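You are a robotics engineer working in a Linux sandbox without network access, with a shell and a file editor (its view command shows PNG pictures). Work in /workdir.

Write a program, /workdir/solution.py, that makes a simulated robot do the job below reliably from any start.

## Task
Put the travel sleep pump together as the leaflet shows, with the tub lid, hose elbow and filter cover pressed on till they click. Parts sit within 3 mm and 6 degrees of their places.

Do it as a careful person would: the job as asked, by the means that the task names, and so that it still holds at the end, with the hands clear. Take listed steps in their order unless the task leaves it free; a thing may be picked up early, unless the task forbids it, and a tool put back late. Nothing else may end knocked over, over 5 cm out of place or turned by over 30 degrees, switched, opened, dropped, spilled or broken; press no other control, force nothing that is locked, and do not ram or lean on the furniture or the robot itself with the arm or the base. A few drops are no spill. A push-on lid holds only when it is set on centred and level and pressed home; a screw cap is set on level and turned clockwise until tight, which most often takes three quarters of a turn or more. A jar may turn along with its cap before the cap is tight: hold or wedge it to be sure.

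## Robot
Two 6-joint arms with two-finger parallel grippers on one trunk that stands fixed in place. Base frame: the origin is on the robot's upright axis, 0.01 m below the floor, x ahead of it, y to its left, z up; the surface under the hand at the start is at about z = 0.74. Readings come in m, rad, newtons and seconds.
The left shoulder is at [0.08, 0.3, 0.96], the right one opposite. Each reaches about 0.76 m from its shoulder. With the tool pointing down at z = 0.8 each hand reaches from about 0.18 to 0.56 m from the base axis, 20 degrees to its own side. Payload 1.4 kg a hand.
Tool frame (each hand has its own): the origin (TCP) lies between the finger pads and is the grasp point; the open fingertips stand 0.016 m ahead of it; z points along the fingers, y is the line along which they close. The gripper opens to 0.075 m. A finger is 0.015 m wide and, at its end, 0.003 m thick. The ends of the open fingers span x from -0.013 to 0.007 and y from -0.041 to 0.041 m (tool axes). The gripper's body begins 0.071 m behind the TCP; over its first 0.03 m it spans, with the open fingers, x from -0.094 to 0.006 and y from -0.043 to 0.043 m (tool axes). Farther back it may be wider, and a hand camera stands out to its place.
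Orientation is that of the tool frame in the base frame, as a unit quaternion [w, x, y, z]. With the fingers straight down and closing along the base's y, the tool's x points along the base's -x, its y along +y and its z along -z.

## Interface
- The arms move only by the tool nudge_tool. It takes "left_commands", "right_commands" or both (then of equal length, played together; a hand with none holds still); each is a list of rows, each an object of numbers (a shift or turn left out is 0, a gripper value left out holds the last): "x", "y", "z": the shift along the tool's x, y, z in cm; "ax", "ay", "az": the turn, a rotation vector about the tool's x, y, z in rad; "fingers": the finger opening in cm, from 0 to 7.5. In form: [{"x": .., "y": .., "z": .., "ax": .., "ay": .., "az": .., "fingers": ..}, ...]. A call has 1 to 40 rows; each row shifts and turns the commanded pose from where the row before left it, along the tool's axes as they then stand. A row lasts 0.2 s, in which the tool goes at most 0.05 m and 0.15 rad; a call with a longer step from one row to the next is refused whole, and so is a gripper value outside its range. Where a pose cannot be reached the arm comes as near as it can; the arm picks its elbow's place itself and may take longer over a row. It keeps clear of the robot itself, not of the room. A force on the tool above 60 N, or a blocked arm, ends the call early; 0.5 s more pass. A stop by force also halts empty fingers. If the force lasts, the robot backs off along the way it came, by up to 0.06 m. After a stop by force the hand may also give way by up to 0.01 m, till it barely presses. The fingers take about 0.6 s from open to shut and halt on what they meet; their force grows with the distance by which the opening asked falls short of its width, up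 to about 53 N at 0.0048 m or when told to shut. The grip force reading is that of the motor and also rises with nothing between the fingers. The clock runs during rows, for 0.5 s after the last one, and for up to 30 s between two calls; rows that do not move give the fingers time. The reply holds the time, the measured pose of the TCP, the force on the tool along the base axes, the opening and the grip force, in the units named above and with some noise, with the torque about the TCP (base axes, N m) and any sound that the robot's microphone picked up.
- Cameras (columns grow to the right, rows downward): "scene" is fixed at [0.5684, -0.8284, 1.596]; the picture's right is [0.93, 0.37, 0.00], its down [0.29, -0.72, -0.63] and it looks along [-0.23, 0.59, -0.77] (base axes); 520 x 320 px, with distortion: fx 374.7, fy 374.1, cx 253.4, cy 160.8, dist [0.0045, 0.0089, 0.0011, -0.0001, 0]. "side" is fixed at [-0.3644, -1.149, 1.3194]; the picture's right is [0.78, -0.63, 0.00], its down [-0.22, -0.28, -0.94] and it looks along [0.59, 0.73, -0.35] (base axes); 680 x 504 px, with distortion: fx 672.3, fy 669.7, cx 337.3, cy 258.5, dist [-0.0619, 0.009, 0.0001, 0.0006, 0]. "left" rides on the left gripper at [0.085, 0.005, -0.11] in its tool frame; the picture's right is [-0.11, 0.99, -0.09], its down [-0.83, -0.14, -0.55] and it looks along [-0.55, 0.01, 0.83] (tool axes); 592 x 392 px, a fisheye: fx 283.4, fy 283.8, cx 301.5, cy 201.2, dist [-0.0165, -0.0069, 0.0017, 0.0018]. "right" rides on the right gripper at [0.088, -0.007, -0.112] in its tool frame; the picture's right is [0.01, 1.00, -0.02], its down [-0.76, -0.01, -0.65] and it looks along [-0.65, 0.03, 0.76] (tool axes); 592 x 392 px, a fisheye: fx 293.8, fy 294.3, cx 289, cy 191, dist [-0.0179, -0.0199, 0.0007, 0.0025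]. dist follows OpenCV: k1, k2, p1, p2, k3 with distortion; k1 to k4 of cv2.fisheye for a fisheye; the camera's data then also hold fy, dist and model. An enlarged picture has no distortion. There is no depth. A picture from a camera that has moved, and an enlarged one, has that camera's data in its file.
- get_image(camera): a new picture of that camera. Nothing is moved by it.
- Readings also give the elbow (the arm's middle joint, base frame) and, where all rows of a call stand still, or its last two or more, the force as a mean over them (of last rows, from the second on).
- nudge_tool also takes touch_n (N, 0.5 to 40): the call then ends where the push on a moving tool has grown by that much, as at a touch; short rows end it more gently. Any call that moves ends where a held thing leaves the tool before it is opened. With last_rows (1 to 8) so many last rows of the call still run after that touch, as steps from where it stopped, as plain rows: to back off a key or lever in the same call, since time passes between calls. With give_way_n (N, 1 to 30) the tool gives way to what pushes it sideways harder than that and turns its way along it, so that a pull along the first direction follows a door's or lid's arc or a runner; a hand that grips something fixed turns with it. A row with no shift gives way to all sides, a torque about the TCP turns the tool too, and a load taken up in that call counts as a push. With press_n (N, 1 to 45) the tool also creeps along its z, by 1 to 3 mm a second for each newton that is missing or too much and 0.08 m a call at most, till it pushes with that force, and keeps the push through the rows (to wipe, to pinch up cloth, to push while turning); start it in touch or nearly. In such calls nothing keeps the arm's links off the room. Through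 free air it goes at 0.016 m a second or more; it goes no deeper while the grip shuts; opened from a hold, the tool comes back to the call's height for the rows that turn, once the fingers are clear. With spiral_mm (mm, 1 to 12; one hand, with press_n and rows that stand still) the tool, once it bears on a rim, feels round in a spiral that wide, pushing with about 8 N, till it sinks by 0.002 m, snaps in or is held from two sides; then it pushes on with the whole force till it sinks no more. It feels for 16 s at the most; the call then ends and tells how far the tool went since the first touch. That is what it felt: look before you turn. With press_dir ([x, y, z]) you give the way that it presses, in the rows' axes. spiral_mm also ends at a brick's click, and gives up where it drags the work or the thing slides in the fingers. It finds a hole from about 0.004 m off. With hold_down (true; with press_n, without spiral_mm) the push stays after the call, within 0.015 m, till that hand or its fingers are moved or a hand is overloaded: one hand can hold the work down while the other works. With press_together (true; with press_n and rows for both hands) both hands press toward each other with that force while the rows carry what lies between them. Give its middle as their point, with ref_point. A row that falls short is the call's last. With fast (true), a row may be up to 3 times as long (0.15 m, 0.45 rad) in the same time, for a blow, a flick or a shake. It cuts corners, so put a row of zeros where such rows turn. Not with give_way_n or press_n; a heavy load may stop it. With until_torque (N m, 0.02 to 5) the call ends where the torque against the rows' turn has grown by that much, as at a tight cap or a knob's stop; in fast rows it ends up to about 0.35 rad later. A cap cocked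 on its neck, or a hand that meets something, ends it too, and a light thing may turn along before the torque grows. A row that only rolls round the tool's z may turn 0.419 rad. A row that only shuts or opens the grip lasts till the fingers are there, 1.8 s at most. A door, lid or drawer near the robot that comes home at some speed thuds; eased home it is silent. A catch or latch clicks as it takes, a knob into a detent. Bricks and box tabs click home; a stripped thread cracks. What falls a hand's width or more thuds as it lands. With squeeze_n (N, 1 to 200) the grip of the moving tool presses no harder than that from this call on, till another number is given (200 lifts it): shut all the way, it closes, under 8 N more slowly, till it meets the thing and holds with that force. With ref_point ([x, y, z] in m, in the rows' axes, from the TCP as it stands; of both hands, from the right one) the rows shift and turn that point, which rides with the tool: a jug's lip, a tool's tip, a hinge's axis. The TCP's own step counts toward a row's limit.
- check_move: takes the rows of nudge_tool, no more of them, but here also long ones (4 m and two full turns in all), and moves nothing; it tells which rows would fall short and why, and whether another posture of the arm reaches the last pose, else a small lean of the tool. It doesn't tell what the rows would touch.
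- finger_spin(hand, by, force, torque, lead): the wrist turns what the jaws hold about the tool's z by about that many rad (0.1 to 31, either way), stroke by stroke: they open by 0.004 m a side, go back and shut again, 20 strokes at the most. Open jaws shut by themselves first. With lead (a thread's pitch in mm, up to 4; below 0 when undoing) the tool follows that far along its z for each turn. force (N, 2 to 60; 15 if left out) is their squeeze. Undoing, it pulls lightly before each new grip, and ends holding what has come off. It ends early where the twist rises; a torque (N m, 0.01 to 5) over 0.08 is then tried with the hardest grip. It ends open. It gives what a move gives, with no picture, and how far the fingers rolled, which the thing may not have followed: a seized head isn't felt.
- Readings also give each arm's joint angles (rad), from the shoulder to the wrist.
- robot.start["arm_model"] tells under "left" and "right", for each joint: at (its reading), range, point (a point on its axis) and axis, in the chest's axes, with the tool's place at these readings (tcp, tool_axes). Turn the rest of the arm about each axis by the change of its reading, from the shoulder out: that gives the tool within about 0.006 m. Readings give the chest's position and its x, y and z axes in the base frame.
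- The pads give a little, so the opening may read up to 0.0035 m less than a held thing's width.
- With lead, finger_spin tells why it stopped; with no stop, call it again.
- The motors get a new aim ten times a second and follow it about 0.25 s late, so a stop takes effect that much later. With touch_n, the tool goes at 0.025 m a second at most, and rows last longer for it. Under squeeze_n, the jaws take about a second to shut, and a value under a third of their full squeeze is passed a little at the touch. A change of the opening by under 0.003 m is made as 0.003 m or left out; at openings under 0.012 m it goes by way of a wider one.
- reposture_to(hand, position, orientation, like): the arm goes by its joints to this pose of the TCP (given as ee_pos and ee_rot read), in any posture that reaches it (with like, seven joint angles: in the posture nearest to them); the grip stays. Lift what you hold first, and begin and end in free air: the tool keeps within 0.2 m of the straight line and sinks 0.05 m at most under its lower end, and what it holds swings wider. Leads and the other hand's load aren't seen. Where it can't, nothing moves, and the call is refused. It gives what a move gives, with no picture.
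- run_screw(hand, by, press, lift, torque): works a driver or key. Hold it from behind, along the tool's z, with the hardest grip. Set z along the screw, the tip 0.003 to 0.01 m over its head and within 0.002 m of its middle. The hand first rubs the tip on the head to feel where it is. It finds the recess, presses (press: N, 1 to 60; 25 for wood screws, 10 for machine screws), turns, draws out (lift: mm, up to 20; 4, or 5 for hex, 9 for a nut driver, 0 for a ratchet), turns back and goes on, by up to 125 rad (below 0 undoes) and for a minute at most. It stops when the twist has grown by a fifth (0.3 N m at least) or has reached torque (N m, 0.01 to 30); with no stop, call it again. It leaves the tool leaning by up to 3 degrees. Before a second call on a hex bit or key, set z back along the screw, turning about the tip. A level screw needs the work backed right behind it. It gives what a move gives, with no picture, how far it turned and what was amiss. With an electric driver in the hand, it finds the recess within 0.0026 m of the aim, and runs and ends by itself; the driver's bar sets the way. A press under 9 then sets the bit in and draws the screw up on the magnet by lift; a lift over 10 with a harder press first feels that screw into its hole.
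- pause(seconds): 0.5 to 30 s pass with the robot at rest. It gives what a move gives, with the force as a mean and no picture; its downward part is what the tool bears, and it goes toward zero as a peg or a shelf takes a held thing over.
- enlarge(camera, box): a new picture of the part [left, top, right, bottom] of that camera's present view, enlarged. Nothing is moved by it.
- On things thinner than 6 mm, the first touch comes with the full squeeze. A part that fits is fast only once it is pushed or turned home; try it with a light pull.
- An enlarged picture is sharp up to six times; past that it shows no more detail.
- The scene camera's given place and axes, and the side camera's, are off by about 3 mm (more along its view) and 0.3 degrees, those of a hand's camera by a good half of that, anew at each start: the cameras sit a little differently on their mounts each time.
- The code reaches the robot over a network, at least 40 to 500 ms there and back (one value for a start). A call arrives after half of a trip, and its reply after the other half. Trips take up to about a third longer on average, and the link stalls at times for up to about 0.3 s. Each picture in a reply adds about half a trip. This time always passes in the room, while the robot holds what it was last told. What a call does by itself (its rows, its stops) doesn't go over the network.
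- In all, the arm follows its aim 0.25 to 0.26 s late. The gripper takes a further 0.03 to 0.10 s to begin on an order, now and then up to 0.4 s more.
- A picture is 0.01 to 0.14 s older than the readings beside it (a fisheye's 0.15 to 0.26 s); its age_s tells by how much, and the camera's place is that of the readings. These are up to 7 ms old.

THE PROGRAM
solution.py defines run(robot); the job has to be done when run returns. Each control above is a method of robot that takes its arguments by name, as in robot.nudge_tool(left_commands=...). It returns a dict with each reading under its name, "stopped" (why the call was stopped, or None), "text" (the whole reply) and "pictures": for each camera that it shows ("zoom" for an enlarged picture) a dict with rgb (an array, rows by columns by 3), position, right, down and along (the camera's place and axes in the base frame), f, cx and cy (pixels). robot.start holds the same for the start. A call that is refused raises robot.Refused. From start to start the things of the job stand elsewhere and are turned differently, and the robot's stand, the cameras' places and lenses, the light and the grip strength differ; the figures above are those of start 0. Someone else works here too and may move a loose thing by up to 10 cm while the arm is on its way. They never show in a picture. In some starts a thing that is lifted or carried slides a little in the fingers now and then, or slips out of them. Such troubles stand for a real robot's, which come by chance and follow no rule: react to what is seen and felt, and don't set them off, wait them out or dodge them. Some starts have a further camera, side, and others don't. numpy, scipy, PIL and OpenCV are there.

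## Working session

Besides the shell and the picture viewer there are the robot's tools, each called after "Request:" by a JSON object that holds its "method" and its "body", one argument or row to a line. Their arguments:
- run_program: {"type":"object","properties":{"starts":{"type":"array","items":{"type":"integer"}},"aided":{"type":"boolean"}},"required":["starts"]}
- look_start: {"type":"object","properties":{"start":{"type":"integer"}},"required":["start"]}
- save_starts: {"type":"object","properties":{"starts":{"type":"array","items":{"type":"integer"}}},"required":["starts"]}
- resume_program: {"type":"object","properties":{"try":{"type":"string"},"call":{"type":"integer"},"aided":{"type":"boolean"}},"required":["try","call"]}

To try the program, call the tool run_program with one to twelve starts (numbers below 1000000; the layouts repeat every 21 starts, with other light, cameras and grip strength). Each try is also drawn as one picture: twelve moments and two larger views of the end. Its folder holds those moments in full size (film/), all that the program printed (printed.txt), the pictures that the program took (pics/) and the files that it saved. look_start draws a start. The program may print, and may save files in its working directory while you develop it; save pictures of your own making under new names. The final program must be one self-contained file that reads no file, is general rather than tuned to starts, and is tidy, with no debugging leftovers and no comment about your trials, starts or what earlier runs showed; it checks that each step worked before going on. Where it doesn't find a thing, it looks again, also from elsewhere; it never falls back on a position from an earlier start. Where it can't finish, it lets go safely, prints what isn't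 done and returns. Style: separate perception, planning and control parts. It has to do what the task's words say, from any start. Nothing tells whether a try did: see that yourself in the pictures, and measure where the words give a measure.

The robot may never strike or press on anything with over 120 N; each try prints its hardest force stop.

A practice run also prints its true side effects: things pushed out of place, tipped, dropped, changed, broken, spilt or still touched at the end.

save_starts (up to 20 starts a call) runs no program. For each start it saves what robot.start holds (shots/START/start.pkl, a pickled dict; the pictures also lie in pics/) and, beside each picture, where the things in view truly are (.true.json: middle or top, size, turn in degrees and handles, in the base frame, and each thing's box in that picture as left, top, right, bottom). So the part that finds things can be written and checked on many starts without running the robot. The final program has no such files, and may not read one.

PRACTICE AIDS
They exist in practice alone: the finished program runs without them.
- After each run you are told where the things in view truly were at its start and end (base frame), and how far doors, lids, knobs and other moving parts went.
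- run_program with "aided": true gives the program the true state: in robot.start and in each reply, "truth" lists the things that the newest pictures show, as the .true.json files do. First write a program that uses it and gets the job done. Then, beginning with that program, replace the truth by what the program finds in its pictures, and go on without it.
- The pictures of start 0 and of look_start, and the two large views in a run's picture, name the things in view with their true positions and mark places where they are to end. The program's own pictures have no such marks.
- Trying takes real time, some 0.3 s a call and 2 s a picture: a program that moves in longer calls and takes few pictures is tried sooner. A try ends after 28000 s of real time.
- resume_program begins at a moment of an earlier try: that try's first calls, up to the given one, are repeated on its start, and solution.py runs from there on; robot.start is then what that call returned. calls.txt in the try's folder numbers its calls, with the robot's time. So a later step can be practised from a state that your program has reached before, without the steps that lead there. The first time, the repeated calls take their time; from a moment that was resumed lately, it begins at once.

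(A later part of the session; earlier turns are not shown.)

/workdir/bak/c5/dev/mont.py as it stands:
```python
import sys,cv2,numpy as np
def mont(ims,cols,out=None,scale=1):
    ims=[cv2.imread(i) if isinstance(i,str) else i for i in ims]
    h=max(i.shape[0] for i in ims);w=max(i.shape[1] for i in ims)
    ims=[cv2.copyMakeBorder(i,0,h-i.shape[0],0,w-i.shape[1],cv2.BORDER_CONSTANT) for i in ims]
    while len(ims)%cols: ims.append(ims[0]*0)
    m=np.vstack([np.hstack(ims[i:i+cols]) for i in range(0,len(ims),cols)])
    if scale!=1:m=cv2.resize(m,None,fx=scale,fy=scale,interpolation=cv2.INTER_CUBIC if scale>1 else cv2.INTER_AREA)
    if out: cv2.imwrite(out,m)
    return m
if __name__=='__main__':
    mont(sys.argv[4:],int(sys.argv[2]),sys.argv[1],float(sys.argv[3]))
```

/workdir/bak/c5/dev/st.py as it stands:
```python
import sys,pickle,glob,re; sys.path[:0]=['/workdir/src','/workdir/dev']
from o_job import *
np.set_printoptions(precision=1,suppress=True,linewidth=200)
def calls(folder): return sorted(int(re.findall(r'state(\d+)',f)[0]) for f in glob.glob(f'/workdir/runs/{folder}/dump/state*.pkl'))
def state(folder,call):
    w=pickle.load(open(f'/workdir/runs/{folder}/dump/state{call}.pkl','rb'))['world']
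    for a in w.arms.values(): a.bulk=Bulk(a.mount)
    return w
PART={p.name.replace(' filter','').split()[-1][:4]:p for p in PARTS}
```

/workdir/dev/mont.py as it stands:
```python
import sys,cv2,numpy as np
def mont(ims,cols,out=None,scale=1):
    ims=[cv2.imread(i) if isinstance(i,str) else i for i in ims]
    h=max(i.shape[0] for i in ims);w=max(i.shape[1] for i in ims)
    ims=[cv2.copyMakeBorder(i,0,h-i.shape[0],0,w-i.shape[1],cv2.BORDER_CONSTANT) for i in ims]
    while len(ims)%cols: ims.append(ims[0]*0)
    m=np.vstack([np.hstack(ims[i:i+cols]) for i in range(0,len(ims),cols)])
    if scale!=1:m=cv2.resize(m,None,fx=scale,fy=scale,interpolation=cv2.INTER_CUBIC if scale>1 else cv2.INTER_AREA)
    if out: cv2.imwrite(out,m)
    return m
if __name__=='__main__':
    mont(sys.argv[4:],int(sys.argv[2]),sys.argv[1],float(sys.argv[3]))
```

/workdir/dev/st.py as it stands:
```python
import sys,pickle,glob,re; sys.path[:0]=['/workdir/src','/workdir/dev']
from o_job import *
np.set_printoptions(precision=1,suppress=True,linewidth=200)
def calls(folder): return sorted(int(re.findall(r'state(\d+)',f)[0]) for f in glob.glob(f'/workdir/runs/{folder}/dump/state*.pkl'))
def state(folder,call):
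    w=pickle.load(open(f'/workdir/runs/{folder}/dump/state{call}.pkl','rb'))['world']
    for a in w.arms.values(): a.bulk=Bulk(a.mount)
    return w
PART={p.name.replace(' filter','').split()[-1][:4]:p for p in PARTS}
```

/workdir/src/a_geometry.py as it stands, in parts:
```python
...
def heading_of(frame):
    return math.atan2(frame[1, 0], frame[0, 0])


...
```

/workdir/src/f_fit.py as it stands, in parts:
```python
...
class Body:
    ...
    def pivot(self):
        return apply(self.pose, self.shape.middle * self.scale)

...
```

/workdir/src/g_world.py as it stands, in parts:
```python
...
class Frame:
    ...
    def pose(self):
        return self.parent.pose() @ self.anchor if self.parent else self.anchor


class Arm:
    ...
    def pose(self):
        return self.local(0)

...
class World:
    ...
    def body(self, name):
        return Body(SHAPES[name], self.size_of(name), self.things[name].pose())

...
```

```bash
cd /workdir && cat src/j_planner.py; sed -n 160,270p src/e_things.py
```

```text
from i_search import *  # build: drop

# ======================================================================================
# Planning: grasps, viewpoints and paths that are in reach and touch nothing.
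# ======================================================================================

HOVER = 45 * MM             # how far above a grasp the hand stops to look
ROOMY = 4.0                 # a clearance of this many allowances is as good as any


def wide_opening(width, cramp):
    return np.clip(width + (20 - 12 * cramp) * MM, 12.5 * MM, WIDEST)


def loose_opening(width):
    return np.maximum(width + 6 * MM, 12.5 * MM)


class Obstacles:
    """All that one arm has to keep clear of."""

    def __init__(self, world, arm, without=(), with_other_arm=True):
        self.table, self.shoulder = world.table_height(), np.abs(arm.kinematics.foot)
        self.groups = []
        for name in world.things:
            if name not in without and name != world.held_by(arm):
                self.add(world.body(name))
        for other in world.arms.values():
            if with_other_arm and other is not arm:
                self.add_arm(other, other.posture, 15 * MM)
        sides = [thing.pose()[1, 3] + side * (0.45 if name == PUMP else 0.16)
                 for name, thing in world.things.items() if not thing.parent for side in (1, -1)]
        world.free_sides = self.sides = min(*sides, *world.free_sides), max(*sides, *world.free_sides)

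    def add(self, body):
        self._add_group(body.blocks(), apply(body.pose, body.shape.points * body.scale), 30 * MM)

    def add_arm(self, arm, posture, berth):
        self._add_group(arm.blocks(posture) + (0, 0, 0, berth), arm.skin(posture[None], WIDEST)[0], berth + 45 * MM)

    def _add_group(self, blocks, points, reach):
        self.groups.append((blocks.astype(np.float32), points.min(axis=0) - reach, points.max(axis=0) + reach))

    def distances(self, points):
        """How far points are from the nearest obstacle, at the least."""
        x, y, z = flat = np.ascontiguousarray(points.reshape(-1, 3).T, np.float32)
        beam, post = np.maximum(x - 0.16, z - 0.90), np.maximum(x - 0.06, np.abs(y) - 0.06)
        shoulders = np.maximum(np.hypot(x - self.shoulder[0], np.abs(y) - self.shoulder[1]), z - self.shoulder[2]) - 0.055
        nearest = np.minimum.reduce([z - self.table, y - self.sides[0], self.sides[1] - y, beam, post, shoulders])
        for blocks, low, high in self.groups:
            near = np.flatnonzero((z < high[2]) & (y > low[1]) & (y < high[1]) & (x > low[0]) & (x < high[0]))
            nearest[near] = np.minimum(nearest[near], block_distances(blocks, flat[:, near].T))
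        return nearest.reshape(points.shape[:-1])

    def clearance(self, arm, postures, openings, floor=0.0, extra=0.0):
        """For each posture, the least ratio of a skin point's distance to its allowance (below 1: too near)."""
        if not len(postures):
            return np.zeros(0)
        points, allowance = arm.skin(postures, openings), arm.bulk.allowance
        floors = np.where(allowance > 3 * MM, 0, floor)
        distances = np.minimum(self.distances(points), points[..., 2] - floors)
        distances[:, 0] = np.minimum(distances[:, 0], arm.room_to_itself(postures))
        return np.minimum((distances / (allowance + np.reshape(extra, (-1, 1)))).min(axis=1), ROOMY)


class Grasps:
    """Many ways to hold a part: poses of the tool in the part's frame, with a cost for a weak hold.

    If the part is held, the last of them is the present hold."""

    def __init__(self, world, part, random, count=50000):
        found = []
        for grip in part.grips:
            tools = self._sample(grip.half * world.scale, random, count // len(part.grips))
            place = pose(grip.at * world.scale, grip.axes)
            costs = grip.penalty + np.concatenate([self._weakness(batch, grip.half * world.scale, place)
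                                                   for batch in np.array_split(tools, 1 + len(tools) // 200)])
            holds = np.isfinite(costs)
            found.append((place @ tools[holds], costs[holds], np.full(holds.sum(), grip.width * world.scale)))
        if world.holder(part.name):
            found.append(([inverse(world.things[part.name].anchor)], [0], [world.holder(part.name).opening + MM]))
        self.tools, self.costs, self.widths = (np.concatenate(column) for column in zip(*found))

    @staticmethod
    def _sample(half, random, count):
        """Tool poses that lay a point of the pads' middle line, or one of their corners, on a point of the patch."""
        rotations = turns(1, random.uniform(0, 2 * math.pi, count)) @ turns(2, math.pi * random.integers(2, size=count))
        contacts = np.insert(random.uniform(-1, 1, (count, 2)) * half, 1, 0, axis=1)
        pads = np.array([0.5, 0, 16]) * MM + random.uniform(2.5 * MM, 12 * MM, (count, 1)) * (-0.2, 0, -1)
        pads[0::6], pads[1::6] = TIP_CORNERS * (0.75, 1, 0.9)
        return poses(contacts - (rotations @ pads[..., None])[..., 0], rotations)

    @staticmethod
    def _weakness(tools, halves, place):
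        """A hold is weak where the pads cover little of the patch, or do so far from the part's axis."""
        grid = np.meshgrid(*(np.linspace(-half, half, 1 + int(half / (0.8 * MM))) for half in halves))
        patch = np.insert(np.reshape(grid, (2, -1)).T, 1, 0, axis=1)
        across, _, along = np.moveaxis(apply(inverse(tools).astype(np.float32), patch.astype(np.float32)), -1, 0) / MM
        insets = np.minimum.reduce([16 - along, along + 12, 6.5 - across, across + 13 - np.maximum(along / 2, 0)])
        deepest = insets.max(axis=1)
        covered = insets > np.minimum(2, deepest[:, None] / 2)
        shares = covered / np.maximum(covered.sum(axis=1, keepdims=True), 1)
        centres = shares @ patch
        extent = np.sqrt(np.maximum(shares @ (patch ** 2).sum(axis=1) - (centres ** 2).sum(axis=1), 0))
        lever = np.linalg.norm(apply(place, centres)[:, :2], axis=1)
        weakness = 5 * MM / (extent + 0.5 * MM) + lever / (50 * MM) + 2 * np.maximum(4 - deepest, 0)
        return np.where(deepest > 1, weakness, np.inf).astype(np.float32)


def reach_costs(world, arm, tools, lift):
    """The cost of working at tool poses that must also be in reach when lifted."""
    lowest = (tools[:, 2, :3] @ arm.bulk.outermost.T).min(axis=1) + tools[:, 2, 3]
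    margin = np.where((tools[:, 2, 2] < 0.1) & (lowest > world.table_height() - 5 * MM), np.inf, 0)
    for height in (0, lift):
        left = margin > 0.05
        margin[left] = np.minimum(margin[left], arm.solve(shifted(tools[left], height * UP))[1])
    tilt = np.arccos(np.clip(-tools[:, 2, 2], -1, 1))
    crossing = np.maximum(-tools[:, 1, 3] * np.sign(arm.kinematics.foot[1]) - 0.1, 0)
    return np.where(margin > 0.05, 0.08 / np.maximum(margin, 0.05) + 0.5 * tilt ** 2 + crossing / 0.1, np.inf)


class Station:
    """A pose at which a part is taken or left, with what each grasp costs there for each arm.

    The costs first tell only of reach; `check` adds what a grasp would come near. Where it is cramped
    (from 0 to 1), the hand lets go short of a seat, and elsewhere it comes with a narrower opening."""

    def __init__(self, world, part, grasps, frame, seat=False, penalty=0.0):
        self.world, self.part, self.grasps, self.seat, self.penalty = world, part, grasps, seat, penalty
        self.body = Body(part.shape, world.scale, frame)
        tools, lift = frame @ grasps.tools, part.hover * world.scale if seat else HOVER
        self.costs = np.float32([reach_costs(world, arm, tools, lift) for arm in world.arms.values()])
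        self.checked = np.zeros(self.costs.shape, bool)
        self.cramps = np.zeros(self.costs.shape, np.float16)

    def check(self, hands, grasps):
        cramps = np.array([0, 0.5, 1])
        for hand, arm in enumerate(self.world.arms.values()):
            chosen = grasps[(hands == hand) & ~self.checked[hands, grasps]]
            clearance = np.zeros((len(cramps), len(chosen)))
            for row, cramp in enumerate(cramps):
                tight = clearance.max(axis=0) < (ROOMY if self.seat else 1)
                if tight.any():
                    clearance[row, tight] = self._clearance(arm, chosen[tight], cramp)
            costs = np.where(clearance >= 1, 1.2 / np.maximum(clearance, 1), np.inf)
            costs += cramps[:, None] * (0.4 if self.seat else 1.5)
            self.costs[hand, chosen] += costs.min(axis=0)
            self.cramps[hand, chosen] = cramps[costs.argmin(axis=0)]
            self.checked[hand, chosen] = True

    def _clearance(self, arm, chosen, cramp):
        body = self.body.at(shifted(self.body.pose, self.seat * cramp * self.part.short * UP))
        tools, widths = body.pose @ self.grasps.tools[chosen], self.grasps.widths[chosen]
        others, everything = (Obstacles(self.world, arm, [self.part.name], with_other_arm=False) for _ in range(2))
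        everything.add(body)
        lowest = apply(self.body.pose, self.body.shape.points * self.body.scale)[:, 2].min()
        floor = 0 if self.seat else lowest - 1.5 * MM
        others.table = everything.table = min(others.table, lowest - 1.5 * MM)
        opened = loose_opening(widths) if self.seat else wide_opening(widths, cramp)
        clearance = np.full(len(tools), ROOMY)
        for obstacles, openings, lift in ((everything, loose_opening(widths) + MM, 0), (others, widths, 0),
                                          (others, opened, 0), (everything, opened, 0),
                                          (everything, opened, 12 * MM), (everything, opened, 30 * MM)):
            left = np.flatnonzero(clearance >= 1)
            if not len(left):
                break
            found = obstacles.clearance(arm, arm.solve(shifted(tools[left], lift * UP))[0], openings[left], floor)
            clearance[left] = np.minimum(clearance[left], found if obstacles is others else ROOMY * (found >= 1))
        return clearance


class Leg:
    """One carry of a part, from station to station, by the best grasp. It costs infinitely much if there is none."""

    def __init__(self, start, end):
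        self.start, self.end = start, end
        grasps = start.grasps
        while True:
            costs = self.bounds(start, end)
            hopeful = np.append(np.flatnonzero(np.isfinite(costs)), 0)
            hands, chosen = np.unravel_index(hopeful[np.argsort(costs.flat[hopeful])[:60]], costs.shape)
            self.cost = costs[hands[0], chosen[0]]
            if np.isinf(self.cost) or (start.checked & end.checked)[hands[0], chosen[0]]:
                break
            for station in (end, start):
                open_ones = np.isfinite(start.costs[hands, chosen] + end.costs[hands, chosen])
                station.check(hands[open_ones], chosen[open_ones])
        self.arm = start.world.arms[HANDS[hands[0]]]
        self.grasp, self.width = grasps.tools[chosen[0]], grasps.widths[chosen[0]]
        self.opening = float(wide_opening(self.width, float(start.cramps[hands[0], chosen[0]])))
        self.short = end.seat * float(end.cramps[hands[0], chosen[0]]) * end.part.short

    @staticmethod
    def bounds(start, end):
        return start.costs + end.costs + start.grasps.costs + end.penalty


class Router:
    """Finds how to bring a part to its seat: in one carry, or by setting it down to take it anew."""

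    SET_DOWN = 1.0      # what setting a part down costs beyond the two carries

    def __init__(self, world, part, random):
        self.world, self.part = world, part
        self.grasps = Grasps(world, part, random)
        self.seats = [Station(world, part, self.grasps, seat, seat=True) for seat in world.seats(part)]
        self.start = Station(world, part, self.grasps, world.body(part.name).pose)
        if world.holder(part.name):
            self.start.costs[:], self.start.checked[:] = np.inf, True
            self.start.costs[HANDS.index(world.holder(part.name).name), -1] = 0

    def stops(self):
        return [Station(self.world, self.part, self.grasps, frame, penalty=self.SET_DOWN + 0.15 / steadiness)
                for frame, steadiness in table_poses(self.world, self.part)]

    def set_down(self):
        """The best carry to the bare table, or None."""
        legs = (Leg(self.start, stop) for stop in self.stops)
        return min((leg for leg in legs if np.isfinite(leg.cost)), key=lambda leg: leg.cost, default=None)

    def legs(self):
        start = self.start
        routes = [self._direct(start)]
        if self._cost(routes[0]) > 8:
            routes.append(self._by_stop(start, self._direct, self._direct_bound))
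        if np.isinf(min(map(self._cost, routes))):
            routes.append(self._by_stop(start, lambda stop: self._by_stop(stop, self._direct, self._direct_bound),
                                        lambda stop: 1 - stop.body.pose[2, 2], wanted=1))
        best = min(routes, key=self._cost)
        return best if np.isfinite(self._cost(best)) else []

    @staticmethod
    def _cost(route):
        return sum(leg.cost for leg in route) if route else np.inf

    def _direct(self, start):
        return [min((Leg(start, seat) for seat in self.seats), key=lambda leg: leg.cost)]

    def _direct_bound(self, start):
        return min(Leg.bounds(start, seat).min() for seat in self.seats)

    def _by_stop(self, start, onward, onward_bound, wanted=6):
        untried, routes = list(self.stops), []
        while untried and len(routes) < wanted:
            bounds = [Leg.bounds(start, stop).min() + onward_bound(stop) for stop in untried]
            if np.isinf(min(bounds)):
                break
            first = Leg(start, untried.pop(np.argmin(bounds)))
            route = [first, *onward(first.end)] if np.isfinite(first.cost) else []
            if len(route) > 1 and np.isfinite(self._cost(route)):
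                routes.append(route)
        return min(routes, key=self._cost, default=[])


def table_poses(world, part):
    """Poses in which a part can be set down on the bare table, and how steady each is."""
    pump = world.body(PUMP).pivot()
    spots = np.mgrid[max(0.26, pump[0] - 0.24):0.46:0.01, pump[1] - 0.42:pump[1] + 0.42:0.01].reshape(2, -1).T
    blocks = np.vstack([world.body(name).blocks() for name in world.things if name != part.name])
    points = np.insert(spots, 2, world.table_height() + 5 * MM, axis=1)
    room = block_distances(blocks, points) - part.shape.radius
    spots, room = spots[room > 15 * MM], room[room > 15 * MM]
    if not len(spots):
        return []
    chosen = {np.argmin(np.linalg.norm(spots - wish, axis=1) - 1.5 * np.minimum(room, 60 * MM))
              for wish in ((0.3, 0), (0.36, 0.2), (0.36, -0.2))}
    found = []
    for index, (rotation, height, steadiness) in itertools.product(chosen, part.rests):
        if steadiness > 0.12 and rotation[2, 2] > -0.9 or rotation[2, 2] > 0.9:
            for heading in np.arange(0, 360, 30) * DEG:
                turned = turns(2, heading) @ rotation
                foot = spots[index] - (turned @ part.shape.middle)[:2]
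                found.append((pose((*foot, world.table_height() + height * world.scale), turned), steadiness))
    return found


PUMP, LEAFLET = "pump", "leaflet"
PARTS = [
    Part("water tub", tub_shape(), (66, 0, 16), (24, 18, 6),
         [Grip((0, 0, 48), SIDEWAYS, 58, (30, 12)), *rim_grips((29, 56), 3, 48, 12)],
         [((27.5, 0, 60), 0)]),
    Part("baffle", slab_shape((25.5, 1.75), 51, 0.8, GREY), (66, 0, 20), (56, 30, 22), slab_grips((25.6, 1.75), 51, 0.5),
         [((0, 0, 51), 0)], flips=(0, 1, 2), squeeze=45, twist=30 * DEG),
    Part("tub seal", seal_shape(), (66, 0, 72.3), (4, 4.5, 3), rim_grips((29, 56), 7, 6.5, 2.5),
         [((0, 0, 9), 49), ((0, 52.5, 8), 0)]),
    Part("tub lid", lid_shape(), (66, 0, 77.5), (5, 4.5, 1),
         [Grip((0, 0, 10.5), SIDEWAYS, 58, (20, 4.5))] * 4
         + [Grip((0, 0, 23), turns(2, angle * DEG), 30, (0, 7), 0.3) for angle in range(0, 180, 15)],
         [((0, 0, 16.2), 40)], CLICKS),
    Part("hose elbow", elbow_shape(), (66, 0, 93.7), (14, 10, 3), elbow_grips(),
         [((0, 0, 46), 0)], CLICKS, flips=()),
    Part("pleated filter", pleated_shape(), (-45, 24.1, 82), (12, 11, 6), slab_grips((22, 3), 30, 0),
         [((0, 0, 30), 0)], TIGHT, flips=(0, 1, 2)),
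    Part("coarse filter", slab_shape((22, 5.5), 30, 1, GREEN), (-45, 37.4, 82), (12, 11, 6), slab_grips((22, 5.5), 30, 0),
         [((0, 0, 30), 0)], TIGHT, flips=(0, 1, 2)),
    Part("filter cover", cover_shape(), (-45, 32, 82.6), (30, 8, 5),
         [Grip((0, 0, 17), np.eye(3), 36, (27, 16)), Grip((0, 0, 17), SIDEWAYS, 58, (16, 16), 0.1)],
         [((0, 0, 34), 0)], CLICKS),
]
BOARDS = {
    "tub board": board_shape([((48, 32), (37, 4), 20, 0), ((48, 100), (37, 4), 20, 0),
                              ((-48, -26), (37, 4), 16, 0), ((-48, -96), (37, 4), 16, 0),
                              ((-75, 70), (3, 6), 22, 0), ((-24, 70), (3, 6), 22, 0)]),
    "filter board": board_shape([((45, 60), (16, 16), 18, 16), ((23, -30), (3, 10), 18, 0), ((67, -30), (3, 10), 18, 0),
                                 ((23, -88), (3, 7), 18, 0), ((67, -88), (3, 7), 18, 0)]),
}
SHAPES = {PUMP: pump_shape(), LEAFLET: leaflet_shape(), **BOARDS, **{part.name: part.shape for part in PARTS}}
STANDING_FLAT = (PUMP, LEAFLET, *BOARDS)

# The hand in its tool frame, in millimetres. A section is (z, least x, most x, least y, most y); for
# a finger, y counts outward from its pad.
FINGER = [(16, -6, 6.5, 0, 3), (-13, -27, 7, 0, 8), (-40, -48, 7, 0, 18), (-57, -75, 7, 0, 24),
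          (-64, -100, 7, 0, 26), (-80, -100, 7, 0, 26)]
FINGER_GRAIN = (5, 10, 16, 20, 28)
PALM = [(-66, -97, 7, -45, 45), (-101, -97, 7, -45, 45)]
WRIST = [(-101, -74, -14, -30, 30), (-198, -74, -14, -30, 30)]
ARM_LINKS = [[(0, -45, 45, -45, 45), (300, -45, 45, -45, 45)], [(-40, -90, 40, -40, 40), (270, -40, 35, -40, 40)],
             [(-35, -95, 35, -36, 36), (100, -95, 35, -32, 32)]]
WIDEST = 75 * MM
TIP_CORNERS = np.array([[-5.5, 0, 16], [6, 0, 16]]) * MM


def fingertip_shape(opening):
    """The outline of both fingertips as the hand's own camera sees it."""
    outline_points = np.array([(6.3, 13.2, -26.3), (6.1, 7.67, -12.7), (6.6, 2.44, 14.3), (5.6, 1.84, 14.8),
                               (5.6, 0.2, 14.8), (-4.3, 0.05, 14.8), (-16.7, 0.07, 1.7), (-39.7, 1.1, -28.3)])
    outward = np.array([(0, 1, 0), (0, 1, 0), (0, 1, 1), (0, 0, 1), (0, -1, 1), (0, -1, 0), (0, -1, 0)], float)
    shape = Shape()
    for mirror in ((1, 1, 1), (1, -1, 1)):
        shape.line((outline_points + (0, opening / MM / 2, 0)) * mirror, outward * mirror, (1, 0, 0), DARK)
    return shape.finish()


class Loft:
    """The convex block between two sections, as half spaces and as points on its skin."""

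    def __init__(self, sections, grain, frame=np.eye(4), side=0):
        corners = np.array([[[(x, y * (side or 1), z) for y in spans[2:]] for x in spans[:2]]
                            for z, *spans in sections])
        corners = apply(frame, corners * MM)
        self.side = side
        self.planes = []
        for axis, end in itertools.product(range(3), range(2)):
            face = corners.take(end, axis)
            normal = unit(np.cross(face[1, 1] - face[0, 0], face[1, 0] - face[0, 1]))
            normal *= np.sign(normal @ (face.mean(axis=(0, 1)) - corners.mean(axis=(0, 1, 2))))
            self.planes.append([*normal, (face @ normal).max()])
        shares = [np.linspace(0, 1, 1 + math.ceil(np.linalg.norm(np.diff(corners, axis=axis), axis=-1).mean()
                                                  / (grain * MM))) for axis in range(3)]
        grid = np.einsum("ai,bj,ck,ijkd->abcd", *[np.column_stack([1 - share, share]) for share in shares], corners)
        skin = np.ones(grid.shape[:3], bool)
        skin[1:-1, 1:-1, 1:-1] = False
        self.points = grid[skin]


class Bulk:
    """The room that an arm takes up, and how far each point of its skin should stay from other things."""

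    def __init__(self, mount):
        back = apply(mount, (0, 0, -15 * MM))
        reach = np.array([-44, 0, -125]) * MM - back
        across = unit(np.cross(reach, UP))
        stalk = pose(back, np.column_stack([across, np.cross(unit(reach), across), unit(reach)]))
        lofts = [Loft(FINGER[index:index + 2], grain, side=side)
                 for side in (1, -1) for index, grain in enumerate(FINGER_GRAIN)]
        lofts += [Loft(PALM, 22), Loft(WRIST, 30), Loft([(-27, -12, 12, -12, 12), (-2, -12, 12, -12, 12)], 13, mount),
                  Loft([(0, -6, 6, -6, 6), (np.linalg.norm(reach) / MM, -6, 6, -6, 6)], 20, stalk)]
        self.links = [Loft(sections, 50) for sections in ARM_LINKS]
        self.planes = np.array([loft.planes for loft in lofts])
        self.plane_travel = self.planes[..., 1:2] * np.array([[[0, 0, 0, loft.side / 2]] for loft in lofts])
        self.points = np.vstack([loft.points for loft in lofts])
        self.point_travel = np.vstack([np.tile([0, loft.side / 2, 0], (len(loft.points), 1)) for loft in lofts])
        spread_out = self.points + self.point_travel * WIDEST
        self.outermost = spread_out[spatial.ConvexHull(spread_out).vertices]
        self.allowance = np.concatenate([MM + 0.04 * np.linalg.norm(self.points - (0, 0, 16 * MM), axis=1),
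                                         np.full(sum(len(link.points) for link in self.links[1:]), 15 * MM)])

    def skin(self, tools, links, openings):
        hand = self.points + self.point_travel * np.reshape(openings, (-1, 1, 1))
        return np.concatenate([apply(tools, hand)] + [apply(links[:, index], self.links[index].points)
                                                      for index in (1, 2)], axis=1)

    def blocks(self, tool, links, opening):
        return np.vstack([carry_planes(tool, self.planes + self.plane_travel * opening),
                          [carry_planes(frame, np.array(link.planes)) for frame, link in zip(links, self.links)]])
```

```bash
cd /workdir && python dev/mont.py view/m.png 4 1 runs/040_start66/ov/{124,126,127,128,130,131,132}.jpg; sed -n 95,159p src/e_things.py; awk '$1>=436 && $1<=507 && $2=="right"' runs/040_start66/joints.txt | awk '{printf "%s %s q", $1,$3; for(i=4;i<=9;i++) printf " %.1f",$i*57.3; printf " aim"; for(i=10;i<=15;i++) printf " %.1f",$i*57.3; print ""}'
```

```text
    def __init__(self, at, axes, width, half, penalty=0.0):
        self.at, self.axes, self.penalty = np.array(at) * MM, axes, penalty
        self.width, self.half = width * MM, np.array(half) * MM


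def resting_poses(shape, symmetries):
    """The ways in which a shape can lie on a table: (rotation, height of its origin, how steady it is)."""
    points = np.unique(shape.ends.reshape(-1, 3).round(5), axis=0)
    hull = spatial.ConvexHull(points)
    weight_at = shape.middle * (0.4, 0.4, 1)
    rests = []
    for *normal, offset in np.unique(hull.equations.round(4), axis=0):
        rotation = Rotation.align_vectors([-UP], [normal])[0].as_matrix()
        turned, centre = points @ rotation.T, rotation @ weight_at
        footprint = cv2.convexHull((turned[turned[:, 2] < offset + 0.3 * MM, :2] / MM).astype(np.float32))
        steadiness = cv2.pointPolygonTest(footprint, tuple(centre[:2] / MM), True) * MM / (centre[2] - offset)
        rests.append((rotation, -offset, steadiness))
    kept = []
    for rest in sorted(rests, key=lambda rest: -rest[2] * (1 + 0.01 * rest[0][2, 2])):
        if rest[2] > 0.02 and all(np.max(rest[0][2] @ symmetries[:, :3, :3] @ other[0][2]) < 0.9 for other in kept):
            kept.append(rest)
    return kept


class Part:
    """A part and how it goes onto the pump; lengths are given in millimetres.

    seat: where its origin ends up on the pump. heights: how far above that it may first touch something,
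    is within its guides, and may be let go. pushes: (spot, finger opening) for pushing it home.
    flips: the axes about which half a turn leaves it as it was. twist: a turn about the upright with
    which it enters more easily."""

    def __init__(self, name, shape, seat, heights, grips, pushes, fit=LOOSE, flips=(2,), squeeze=25, twist=0.0):
        self.name, self.shape, self.grips, self.squeeze, self.twist = name, shape, grips, squeeze, twist
        self.tight, self.clicks = fit != LOOSE, fit == CLICKS
        self.seat = np.array(seat) * MM
        self.lead, self.guided, self.short = np.array(heights) * MM
        self.hover = max(self.lead + 20 * MM, OVER_PUMP - self.seat[2])
        self.pushes = [(np.array(spot) * MM, opening * MM) for spot, opening in pushes]
        self.symmetries = np.array([np.eye(4)] + [pose(shape.middle, turns(axis, math.pi)) @ pose(-shape.middle)
                                                  for axis in flips])
        self.rests = resting_poses(shape, self.symmetries)
        self.topples = any(rotation[2, 2] > 0.9 and steadiness < 0.4 for rotation, _, steadiness in self.rests)


def rim_grips(half, thickness, height, half_height):
    """Grips on each of a frame's four sides."""
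    grips = []
    for side in (1, -1):
        grips += [Grip((side * (half[0] - thickness / 2), 0, height), SIDEWAYS, thickness, (30, half_height)),
                  Grip((0, side * (half[1] - thickness / 2), height), np.eye(3), thickness, (18, half_height))]
    return grips


def slab_grips(half, height, edge_penalty):
    middle = (0, 0, height / 2)
    return [Grip(middle, np.eye(3), 2 * half[1], (half[0] - 1, height / 2 - 1)),
            Grip(middle, SIDEWAYS, 2 * half[0], (half[1] - 1, height / 2 - 1), edge_penalty)] * 2 + [
            Grip(middle, FRONT, height, (half[0] / 2, half[1] - 1), edge_penalty)]


def elbow_grips():
    grips = [Grip((0, 10.25, 31), np.eye(3), 47.5, (0, 10))] * 3
    grips += [Grip((0, 0, 29), turns(2, angle * DEG), 27, (0, 13)) for angle in range(45, 136, 15)]
    return grips + [Grip((0, 24, 31), turns(1, angle * DEG) @ FRONT, 22, (0, 8), 0.5) for angle in (0, 90)]
437.5 set_fingers<pick q -4.7 68.4 41.4 35.8 -13.5 23.1 aim -4.6 68.3 41.9 35.5 -13.6 22.9
439.5 settle<pick q -3.9 70.8 40.3 35.1 -15.3 23.2 aim -3.8 70.8 40.7 34.7 -15.7 23.5
441.9 settle<pick q -3.7 72.6 42.8 30.8 -15.8 23.2 aim -3.6 72.5 42.6 31.1 -16.0 23.7
443.0 settle<pick q -3.8 72.8 41.7 31.6 -15.9 23.7 aim -3.6 72.5 42.3 31.4 -15.9 23.9
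444.0 settle<pick q -3.7 72.7 43.6 30.3 -15.7 23.5 aim -3.6 72.7 43.0 30.6 -15.7 23.8
444.9 settle<pick q -3.7 72.9 42.1 30.8 -15.8 23.6 aim -3.6 72.9 42.4 30.9 -15.7 23.8
445.9 settle<pick q -3.7 72.9 42.9 30.6 -15.8 23.6 aim -3.6 72.8 42.7 30.8 -15.7 23.7
446.9 settle<pick q -3.8 72.8 42.5 30.6 -15.8 23.6 aim -3.7 72.8 42.5 30.9 -15.6 23.6
447.9 settle<pick q -3.8 72.8 43.0 30.5 -15.8 23.6 aim -3.6 72.9 42.6 30.9 -15.6 23.6
448.9 settle<pick q -3.7 72.8 43.1 30.6 -15.8 23.7 aim -3.6 72.9 42.4 31.0 -15.5 23.5
449.8 settle<pick q -3.8 73.0 41.8 30.9 -15.6 23.3 aim -3.7 72.9 42.1 31.1 -15.5 23.5
454.0 rise<back_off q -3.7 54.4 47.9 43.3 -15.8 23.5 aim -3.5 54.0 48.1 43.8 -15.7 23.6
463.9 travel<park q -37.5 4.2 95.4 80.0 -0.6 -36.9 aim -37.5 4.2 95.4 80.4 -0.3 -37.3
488.4 set_fingers<pick q -37.6 4.1 95.5 80.0 -0.4 -37.2 aim -37.5 4.2 95.4 80.4 -0.3 -37.3
493.7 travel<pick q -4.0 71.3 35.6 40.6 -14.8 23.6 aim -3.9 71.6 35.6 40.3 -15.1 23.8
495.5 set_fingers<pick q -3.9 71.8 35.7 40.2 -15.2 23.6 aim -3.9 71.6 35.6 40.3 -15.1 23.8
497.5 settle<pick q -4.0 72.4 37.9 37.5 -15.3 23.5 aim -4.0 71.8 39.0 36.6 -15.1 23.7
499.9 settle<pick q -4.1 72.8 42.6 31.9 -15.0 23.6 aim -3.9 72.9 42.1 32.2 -15.0 23.9
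500.9 settle<pick q -4.1 73.0 41.5 32.3 -15.0 23.6 aim -3.9 73.2 41.4 32.7 -15.1 23.9
501.9 settle<pick q -4.0 73.3 41.1 32.8 -14.9 23.5 aim -3.8 73.3 41.4 32.9 -15.1 24.0
502.9 settle<pick q -3.9 73.8 41.1 32.6 -15.1 23.8 aim -3.8 73.6 41.9 32.3 -15.2 24.1
503.8 settle<pick q -3.9 73.7 41.2 32.5 -15.0 23.7 aim -3.8 73.5 42.2 32.0 -15.2 24.1
506.1 set_fingers<pick q -4.0 73.6 41.5 32.2 -15.1 23.8 aim -3.8 73.5 42.2 32.0 -15.2 24.1
```

View /workdir/view/m.png

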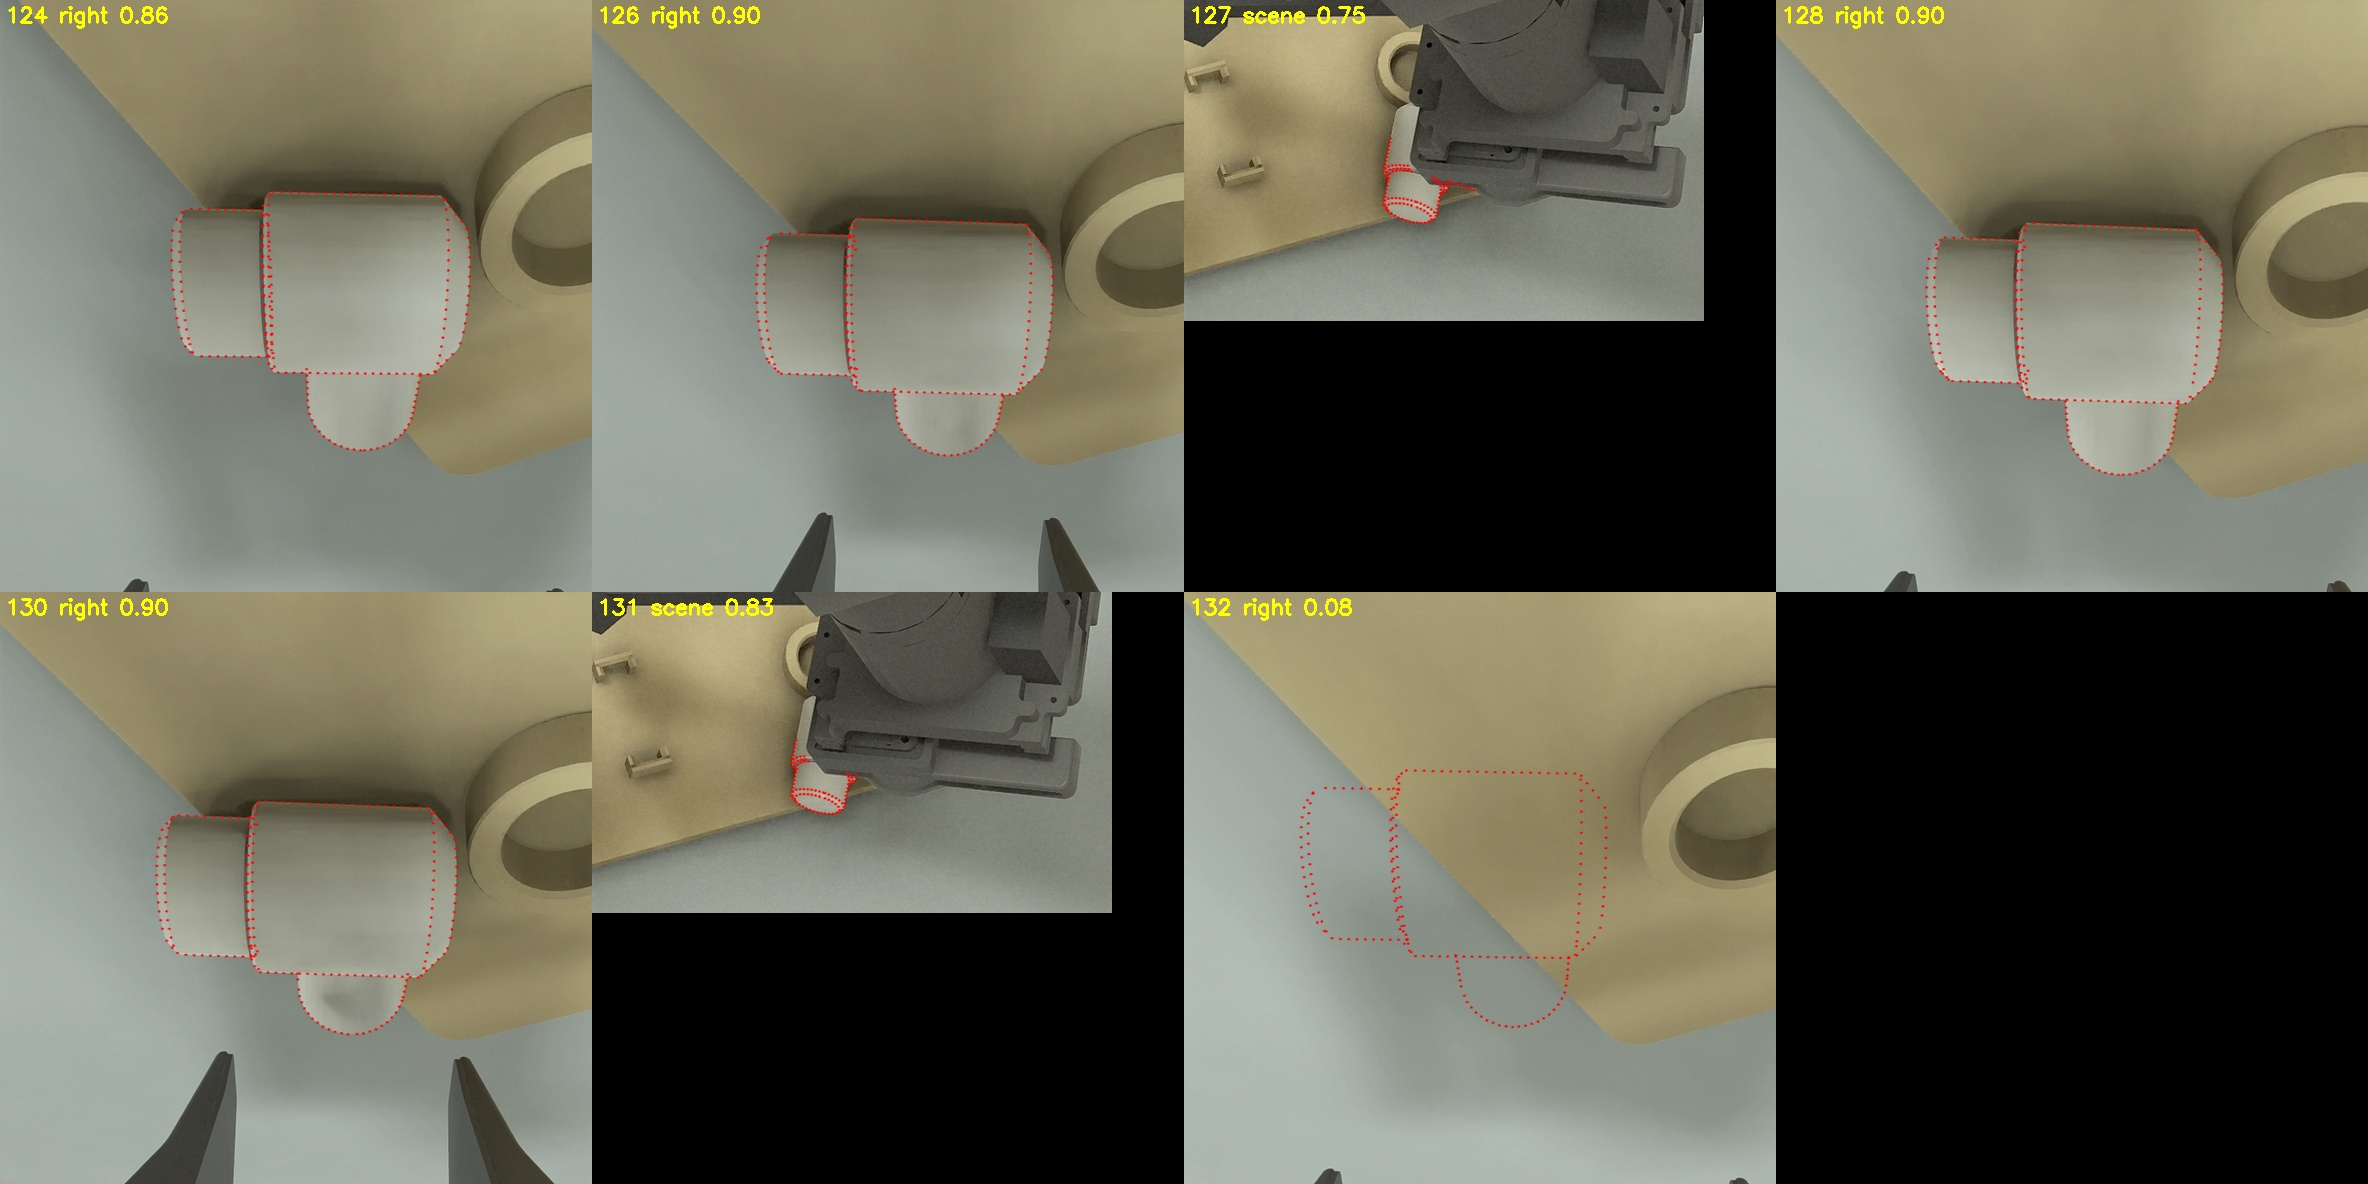

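```bash
cd /workdir && cat dev/why.py dev/route.py; ls runs/040_start80/dump | head -30 | tr '\n' ' '; python dev/mont.py view/m.png 3 1 $(grep -E "fit[0-9]+ (right|left|scene) baffle" runs/040_start80/trace.txt | head -3 | sed -E 's/ *fit([0-9]+).*/runs\/040_start80\/ov\/\1.jpg/')
```

```text
from st import *
import collections,time
def tilt(T): return math.degrees(math.acos(min(1,-T[2,2])))*(1 if T[2,0]<0 else -1)
def census(nm,st,R,n=2500):
    h,g=np.nonzero(np.isfinite(st.costs)); n0=len(g); i=np.random.permutation(n0)[:n]; h,g=h[i],g[i]
    key=lambda a,b:(HANDS[a][0],round(R.grasps.widths[b]*1e3),int(round(tilt(st.body.pose@R.grasps.tools[b]),-1)))
    c0=collections.Counter(key(a,b) for a,b in zip(h,g))
    for j in range(0,len(g),100): st.check(h[j:j+100],g[j:j+100])
    ok=np.isfinite(st.costs[h,g]); c=collections.Counter(key(a,b) for a,b in zip(h[ok],g[ok]))
    print(' ',nm,n0,'ok %.2f'%ok.mean(),' '.join(f'{a}{b}/{t}:{c[a,b,t]}of{n}' for (a,b,t),n in sorted(c0.items()) if c[a,b,t] or nm=='start'))
if __name__=='__main__':
    f,c,k=sys.argv[1:4]; c=int(c); c=min(calls(f),key=lambda x:abs(x-c)); w=state(f,c); p=PART[k]
    R=Router(w,p,np.random.default_rng(0)); B=w.body(p.name).pose
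    np.set_printoptions(precision=3)
    print(c,len(R.grasps.tools),'y',B[:3,1],'z',B[:3,2],'piv',w.body(p.name).pivot()-w.table_height()*UP, 'leaflet',w.body(LEAFLET).pose[:2,3],heading_of(w.body(LEAFLET).pose)/DEG)
    for nm,st in [('start',R.start)]+[('seat',x) for x in R.seats]: census(nm,st,R)
from why import *
def show(L): return '+'.join(f'{l.arm.name[0].upper()}{l.width*1e3:.0f}/{l.opening*1e3:.0f}({tilt(l.start.body.pose@l.grasp):.0f},{tilt(l.end.body.pose@l.grasp):.0f}){l.cost:.1f}@{l.end.body.pose[0,3]:.2f},{l.end.body.pose[1,3]:.2f}' for l in L)
if __name__=='__main__':
  for a in sys.argv[1:]:
    f,c,k=a.split(':'); c=min(calls(f),key=lambda x:abs(x-int(c))); w=state(f,c); t=time.time()
    print(a,show(Router(w,PART[k],np.random.default_rng(0)).legs()),'%.0fs'%(time.time()-t),flush=True)
f38.pkl f44.pkl lenses.pkl s1.pkl state113.pkl state119.pkl state126.pkl state131.pkl state138.pkl state146.pkl state152.pkl state156.pkl state162.pkl state169.pkl state176.pkl state182.pkl state186.pkl state190.pkl state195.pkl state60.pkl world.pkl 
```

View /workdir/view/m.png

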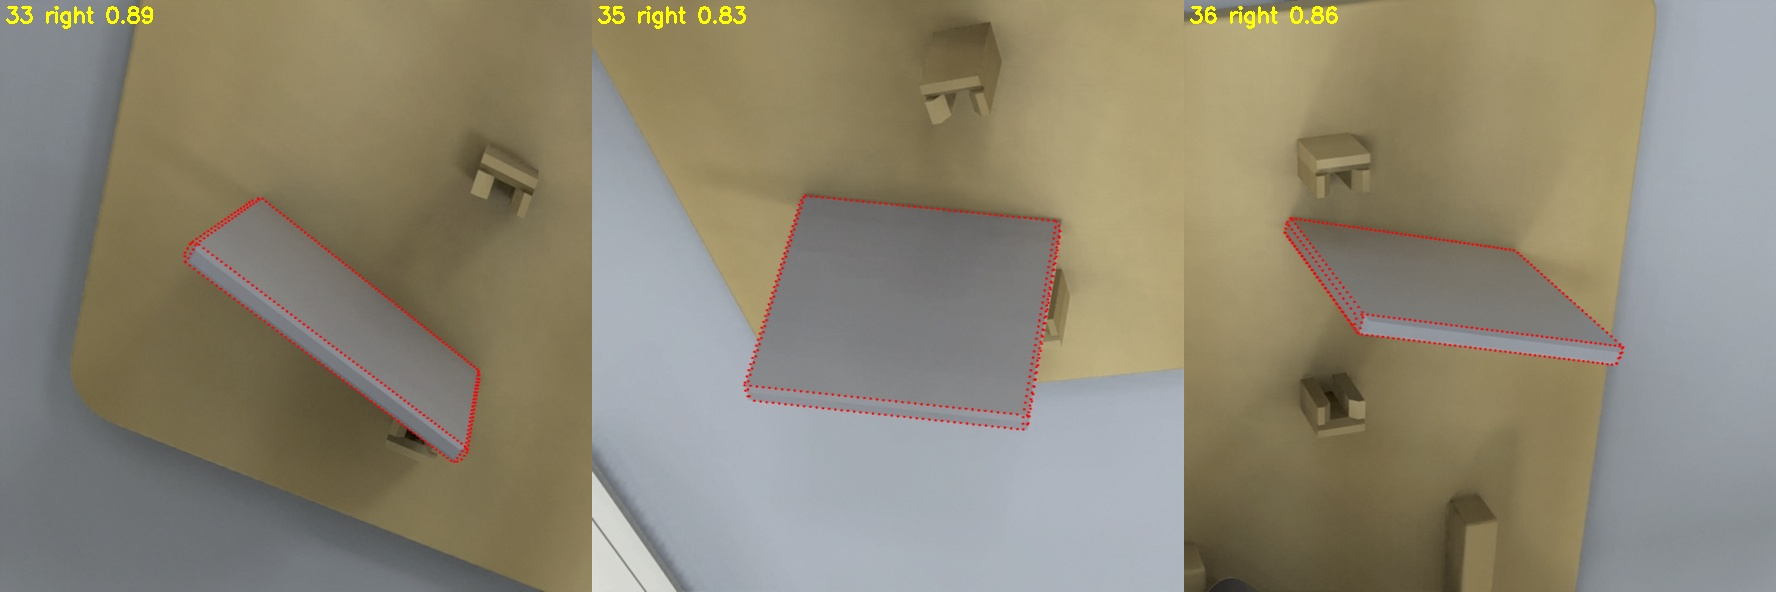

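```bash
cd /workdir/dev && export OPENBLAS_NUM_THREADS=1 && cat st.py && python why.py 040_start80 113 baff | cut -c1-600; python - <<'EOF'
from st import *
np.set_printoptions(precision=3)
w=state('040_start80',113)
for n in w.things: print(n,w.body(n).pivot(),round(heading_of(w.body(n).pose)/DEG),w.body(n).pose[2,2].round(2))
for a in w.arms.values(): print(a.errors[:6]/DEG,a.errors[12:18])
EOF
grep -E "search|MISS|##" ../runs/040_start80/trace.txt | head -30 | cut -c1-130
```

```text
import sys,pickle,glob,re; sys.path[:0]=['/workdir/src','/workdir/dev']
from o_job import *
np.set_printoptions(precision=1,suppress=True,linewidth=200)
def calls(folder): return sorted(int(re.findall(r'state(\d+)',f)[0]) for f in glob.glob(f'/workdir/runs/{folder}/dump/state*.pkl'))
def state(folder,call):
    w=pickle.load(open(f'/workdir/runs/{folder}/dump/state{call}.pkl','rb'))['world']
    for a in w.arms.values(): a.bulk=Bulk(a.mount)
    return w
PART={p.name.replace(' filter','').split()[-1][:4]:p for p in PARTS}
113 48747 y [-0.378 -0.926 -0.005] z [ 0.926 -0.378  0.01 ] piv [ 0.591 -0.343  0.034] leaflet [ 0.743 -0.105] -10.18754069893531
  start 2733 ok 0.64 r3/10:46of52 r3/20:211of238 r3/30:239of288 r3/40:223of270 r3/50:145of229 r3/60:16of184 r3/70:0of30 r47/-60:0of14 r47/-50:0of106 r47/-40:0of111 r47/-30:66of126 r47/-20:115of115 r47/-10:117of117 r47/0:67of67 r47/20:45of47 r47/30:112of114 r47/40:132of134 r47/50:60of161 r47/60:0of93 r47/70:0of4
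  seat 4478 ok 0.21 l48/20:2of39 l48/30:20of130 l48/40:13of97 l48/50:23of136 l48/60:11of110 l48/70:17of31 r3/10:2of9 r3/20:63of112 r3/30:69of138 r3/40:72of160 r3/50:22of154 r3/60:3of133 r48/-50:15of115 r48/-40:22of149 r48/-30:25of155 r48/-20:30of138 r48/-10:10of54 r48/20:1of48 r48/30:23of134 r48/40:9of93 r48/50:28of151 r48/60:21of115 r48/70:24of38
  seat 5161 ok 0.22 l48/20:1of33 l48/30:27of139 l48/40:28of128 l48/50:27of147 l48/60:27of131 l48/70:12of27 r3/10:1of6 r3/20:47of86 r3/30:78of152 r3/40:58of128 r3/50:16of144 r3/60:1of114 r48/-50:16of112 r48/-40:23of140 r48/-30:24of145 r48/-20:30of128 r48/-10:13of44 r48/30:26of144 r48/40:26of136 r48/50:20of133 r48/60:21of132 r48/70:24of42
  seat 4743 ok 0.20 l48/20:1of28 l48/30:25of125 l48/40:19of123 l48/50:20of144 l48/60:12of100 l48/70:19of29 r3/20:53of97 r3/30:70of131 r3/40:62of149 r3/50:16of182 r3/60:2of132 r48/-50:13of134 r48/-40:19of131 r48/-30:30of141 r48/-20:24of145 r48/-10:15of63 r48/20:1of36 r48/30:26of141 r48/40:20of129 r48/50:21of117 r48/60:14of123 r48/70:19of32
  seat 5070 ok 0.21 l48/20:4of39 l48/30:17of146 l48/40:24of144 l48/50:26of133 l48/60:17of106 l48/70:16of36 r3/10:1of3 r3/20:46of84 r3/30:88of150 r3/40:61of134 r3/50:14of116 r48/-50:14of127 r48/-40:29of149 r48/-30:21of129 r48/-20:27of137 r48/-10:13of54 r48/30:18of151 r48/40:23of137 r48/50:23of136 r48/60:23of111 r48/70:18of38
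pump [ 0.499 -0.09   0.779] 61 1.0
leaflet [ 0.817 -0.118  0.866] -10 1.0
water tub [ 0.529 -0.035  0.777] -119 1.0
tub seal [ 0.459 -0.345  0.754] 45 1.0
tub lid [ 0.555 -0.455  0.765] 37 1.0
filter cover [0.546 0.218 0.757] 58 1.0
coarse filter [0.712 0.028 0.747] 85 1.0
hose elbow [0.706 0.262 0.749] 87 0.31
filter board [0.631 0.163 0.743] -100 1.0
tub board [ 0.513 -0.384  0.745] -97 1.0
baffle [ 0.591 -0.343  0.769] -174 0.01
pleated filter [0.528 0.152 0.757] 62 1.0
[-0.521 -0.424  0.523  3.186  2.637  2.534] [-0.     0.001 -0.001  0.003 -0.006 -0.   ]
[ 0.271 -0.689  0.174 -0.856 -1.83   0.423] [ 0.    -0.002 -0.002  0.002 -0.004 -0.   ]
  search leaflet 4 views 17st 1.3s [25 29 32] at [ 818 -119  865] [-3] at [ 813 -292  866]
  search water tub 6 views 37st 4.2s [38 18 16] at [ 391 -412  769] [-2] at [725 -49 771]
  search tub seal 6 views 37st 2.8s [38 36 35] at [ 459 -345  754] [-8] at [ 466 -380  748]
  search tub lid 6 views 37st 3.7s [30 22 31] at [ 555 -455  765] [-11] at [541 204 758]
  search filter cover 6 views 25st 3.4s [42 44 35] at [546 218 757] [-3] at [532 195 760]
  search coarse filter 6 views 36st 3.4s [25 30 25] at [712  28 747] [-9] at [710   3 758]
  search hose elbow 6 views 120st 7.7s [20 25 26] at [706 262 749] [ 6 -6] at [706 265 747]
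  search tub board 6 views 74st 2.5s [14 18 21] at [ 513 -384  743] [18 13 10] at [ 513 -384  743]
  search filter board 6 views 74st 2.5s [33 25 26] at [631 163 740] [19 23 21] at [ 513 -384  742]
  search tub board 6 views 74st 2.1s [14 18 21] at [ 513 -384  743] [18 13 10] at [ 513 -384  743]
  search baffle 6 views 48st 4.9s [24 -1 -7] at [ 394 -371  768] [-3] at [698  39 768]
  MISS ['baffle'] 1
  search baffle 6 views 72st 5.7s [30 22  5] at [ 591 -343  769] [26  1 -3] at [ 396 -374  773]
  search pleated filter 6 views 36st 3.3s [26 14 13] at [528 152 757] [] at [715 259 747]
## route tub R3(17,17)2.6 short 0.0 tcp [  8.8 -50.6  45.9]
## misfit [0.4 0.1 -0.2|-0.0 0.2 -0.0] p-0.0
## HOME water tub
## route baff 
## ! [119] no hand can bring the baffle to its seat
## route baff 
## ! [126] no hand can bring the baffle to its seat
## route baff 
## ! [131] no hand can bring the baffle to its seat
## route baff 
## ! [138] no hand can bring the baffle to its seat
## route baff 
## ! [146] no hand can bring the baffle to its seat
## route baff 
## ! [152] no hand can bring the baffle to its seat
## route baff 
```

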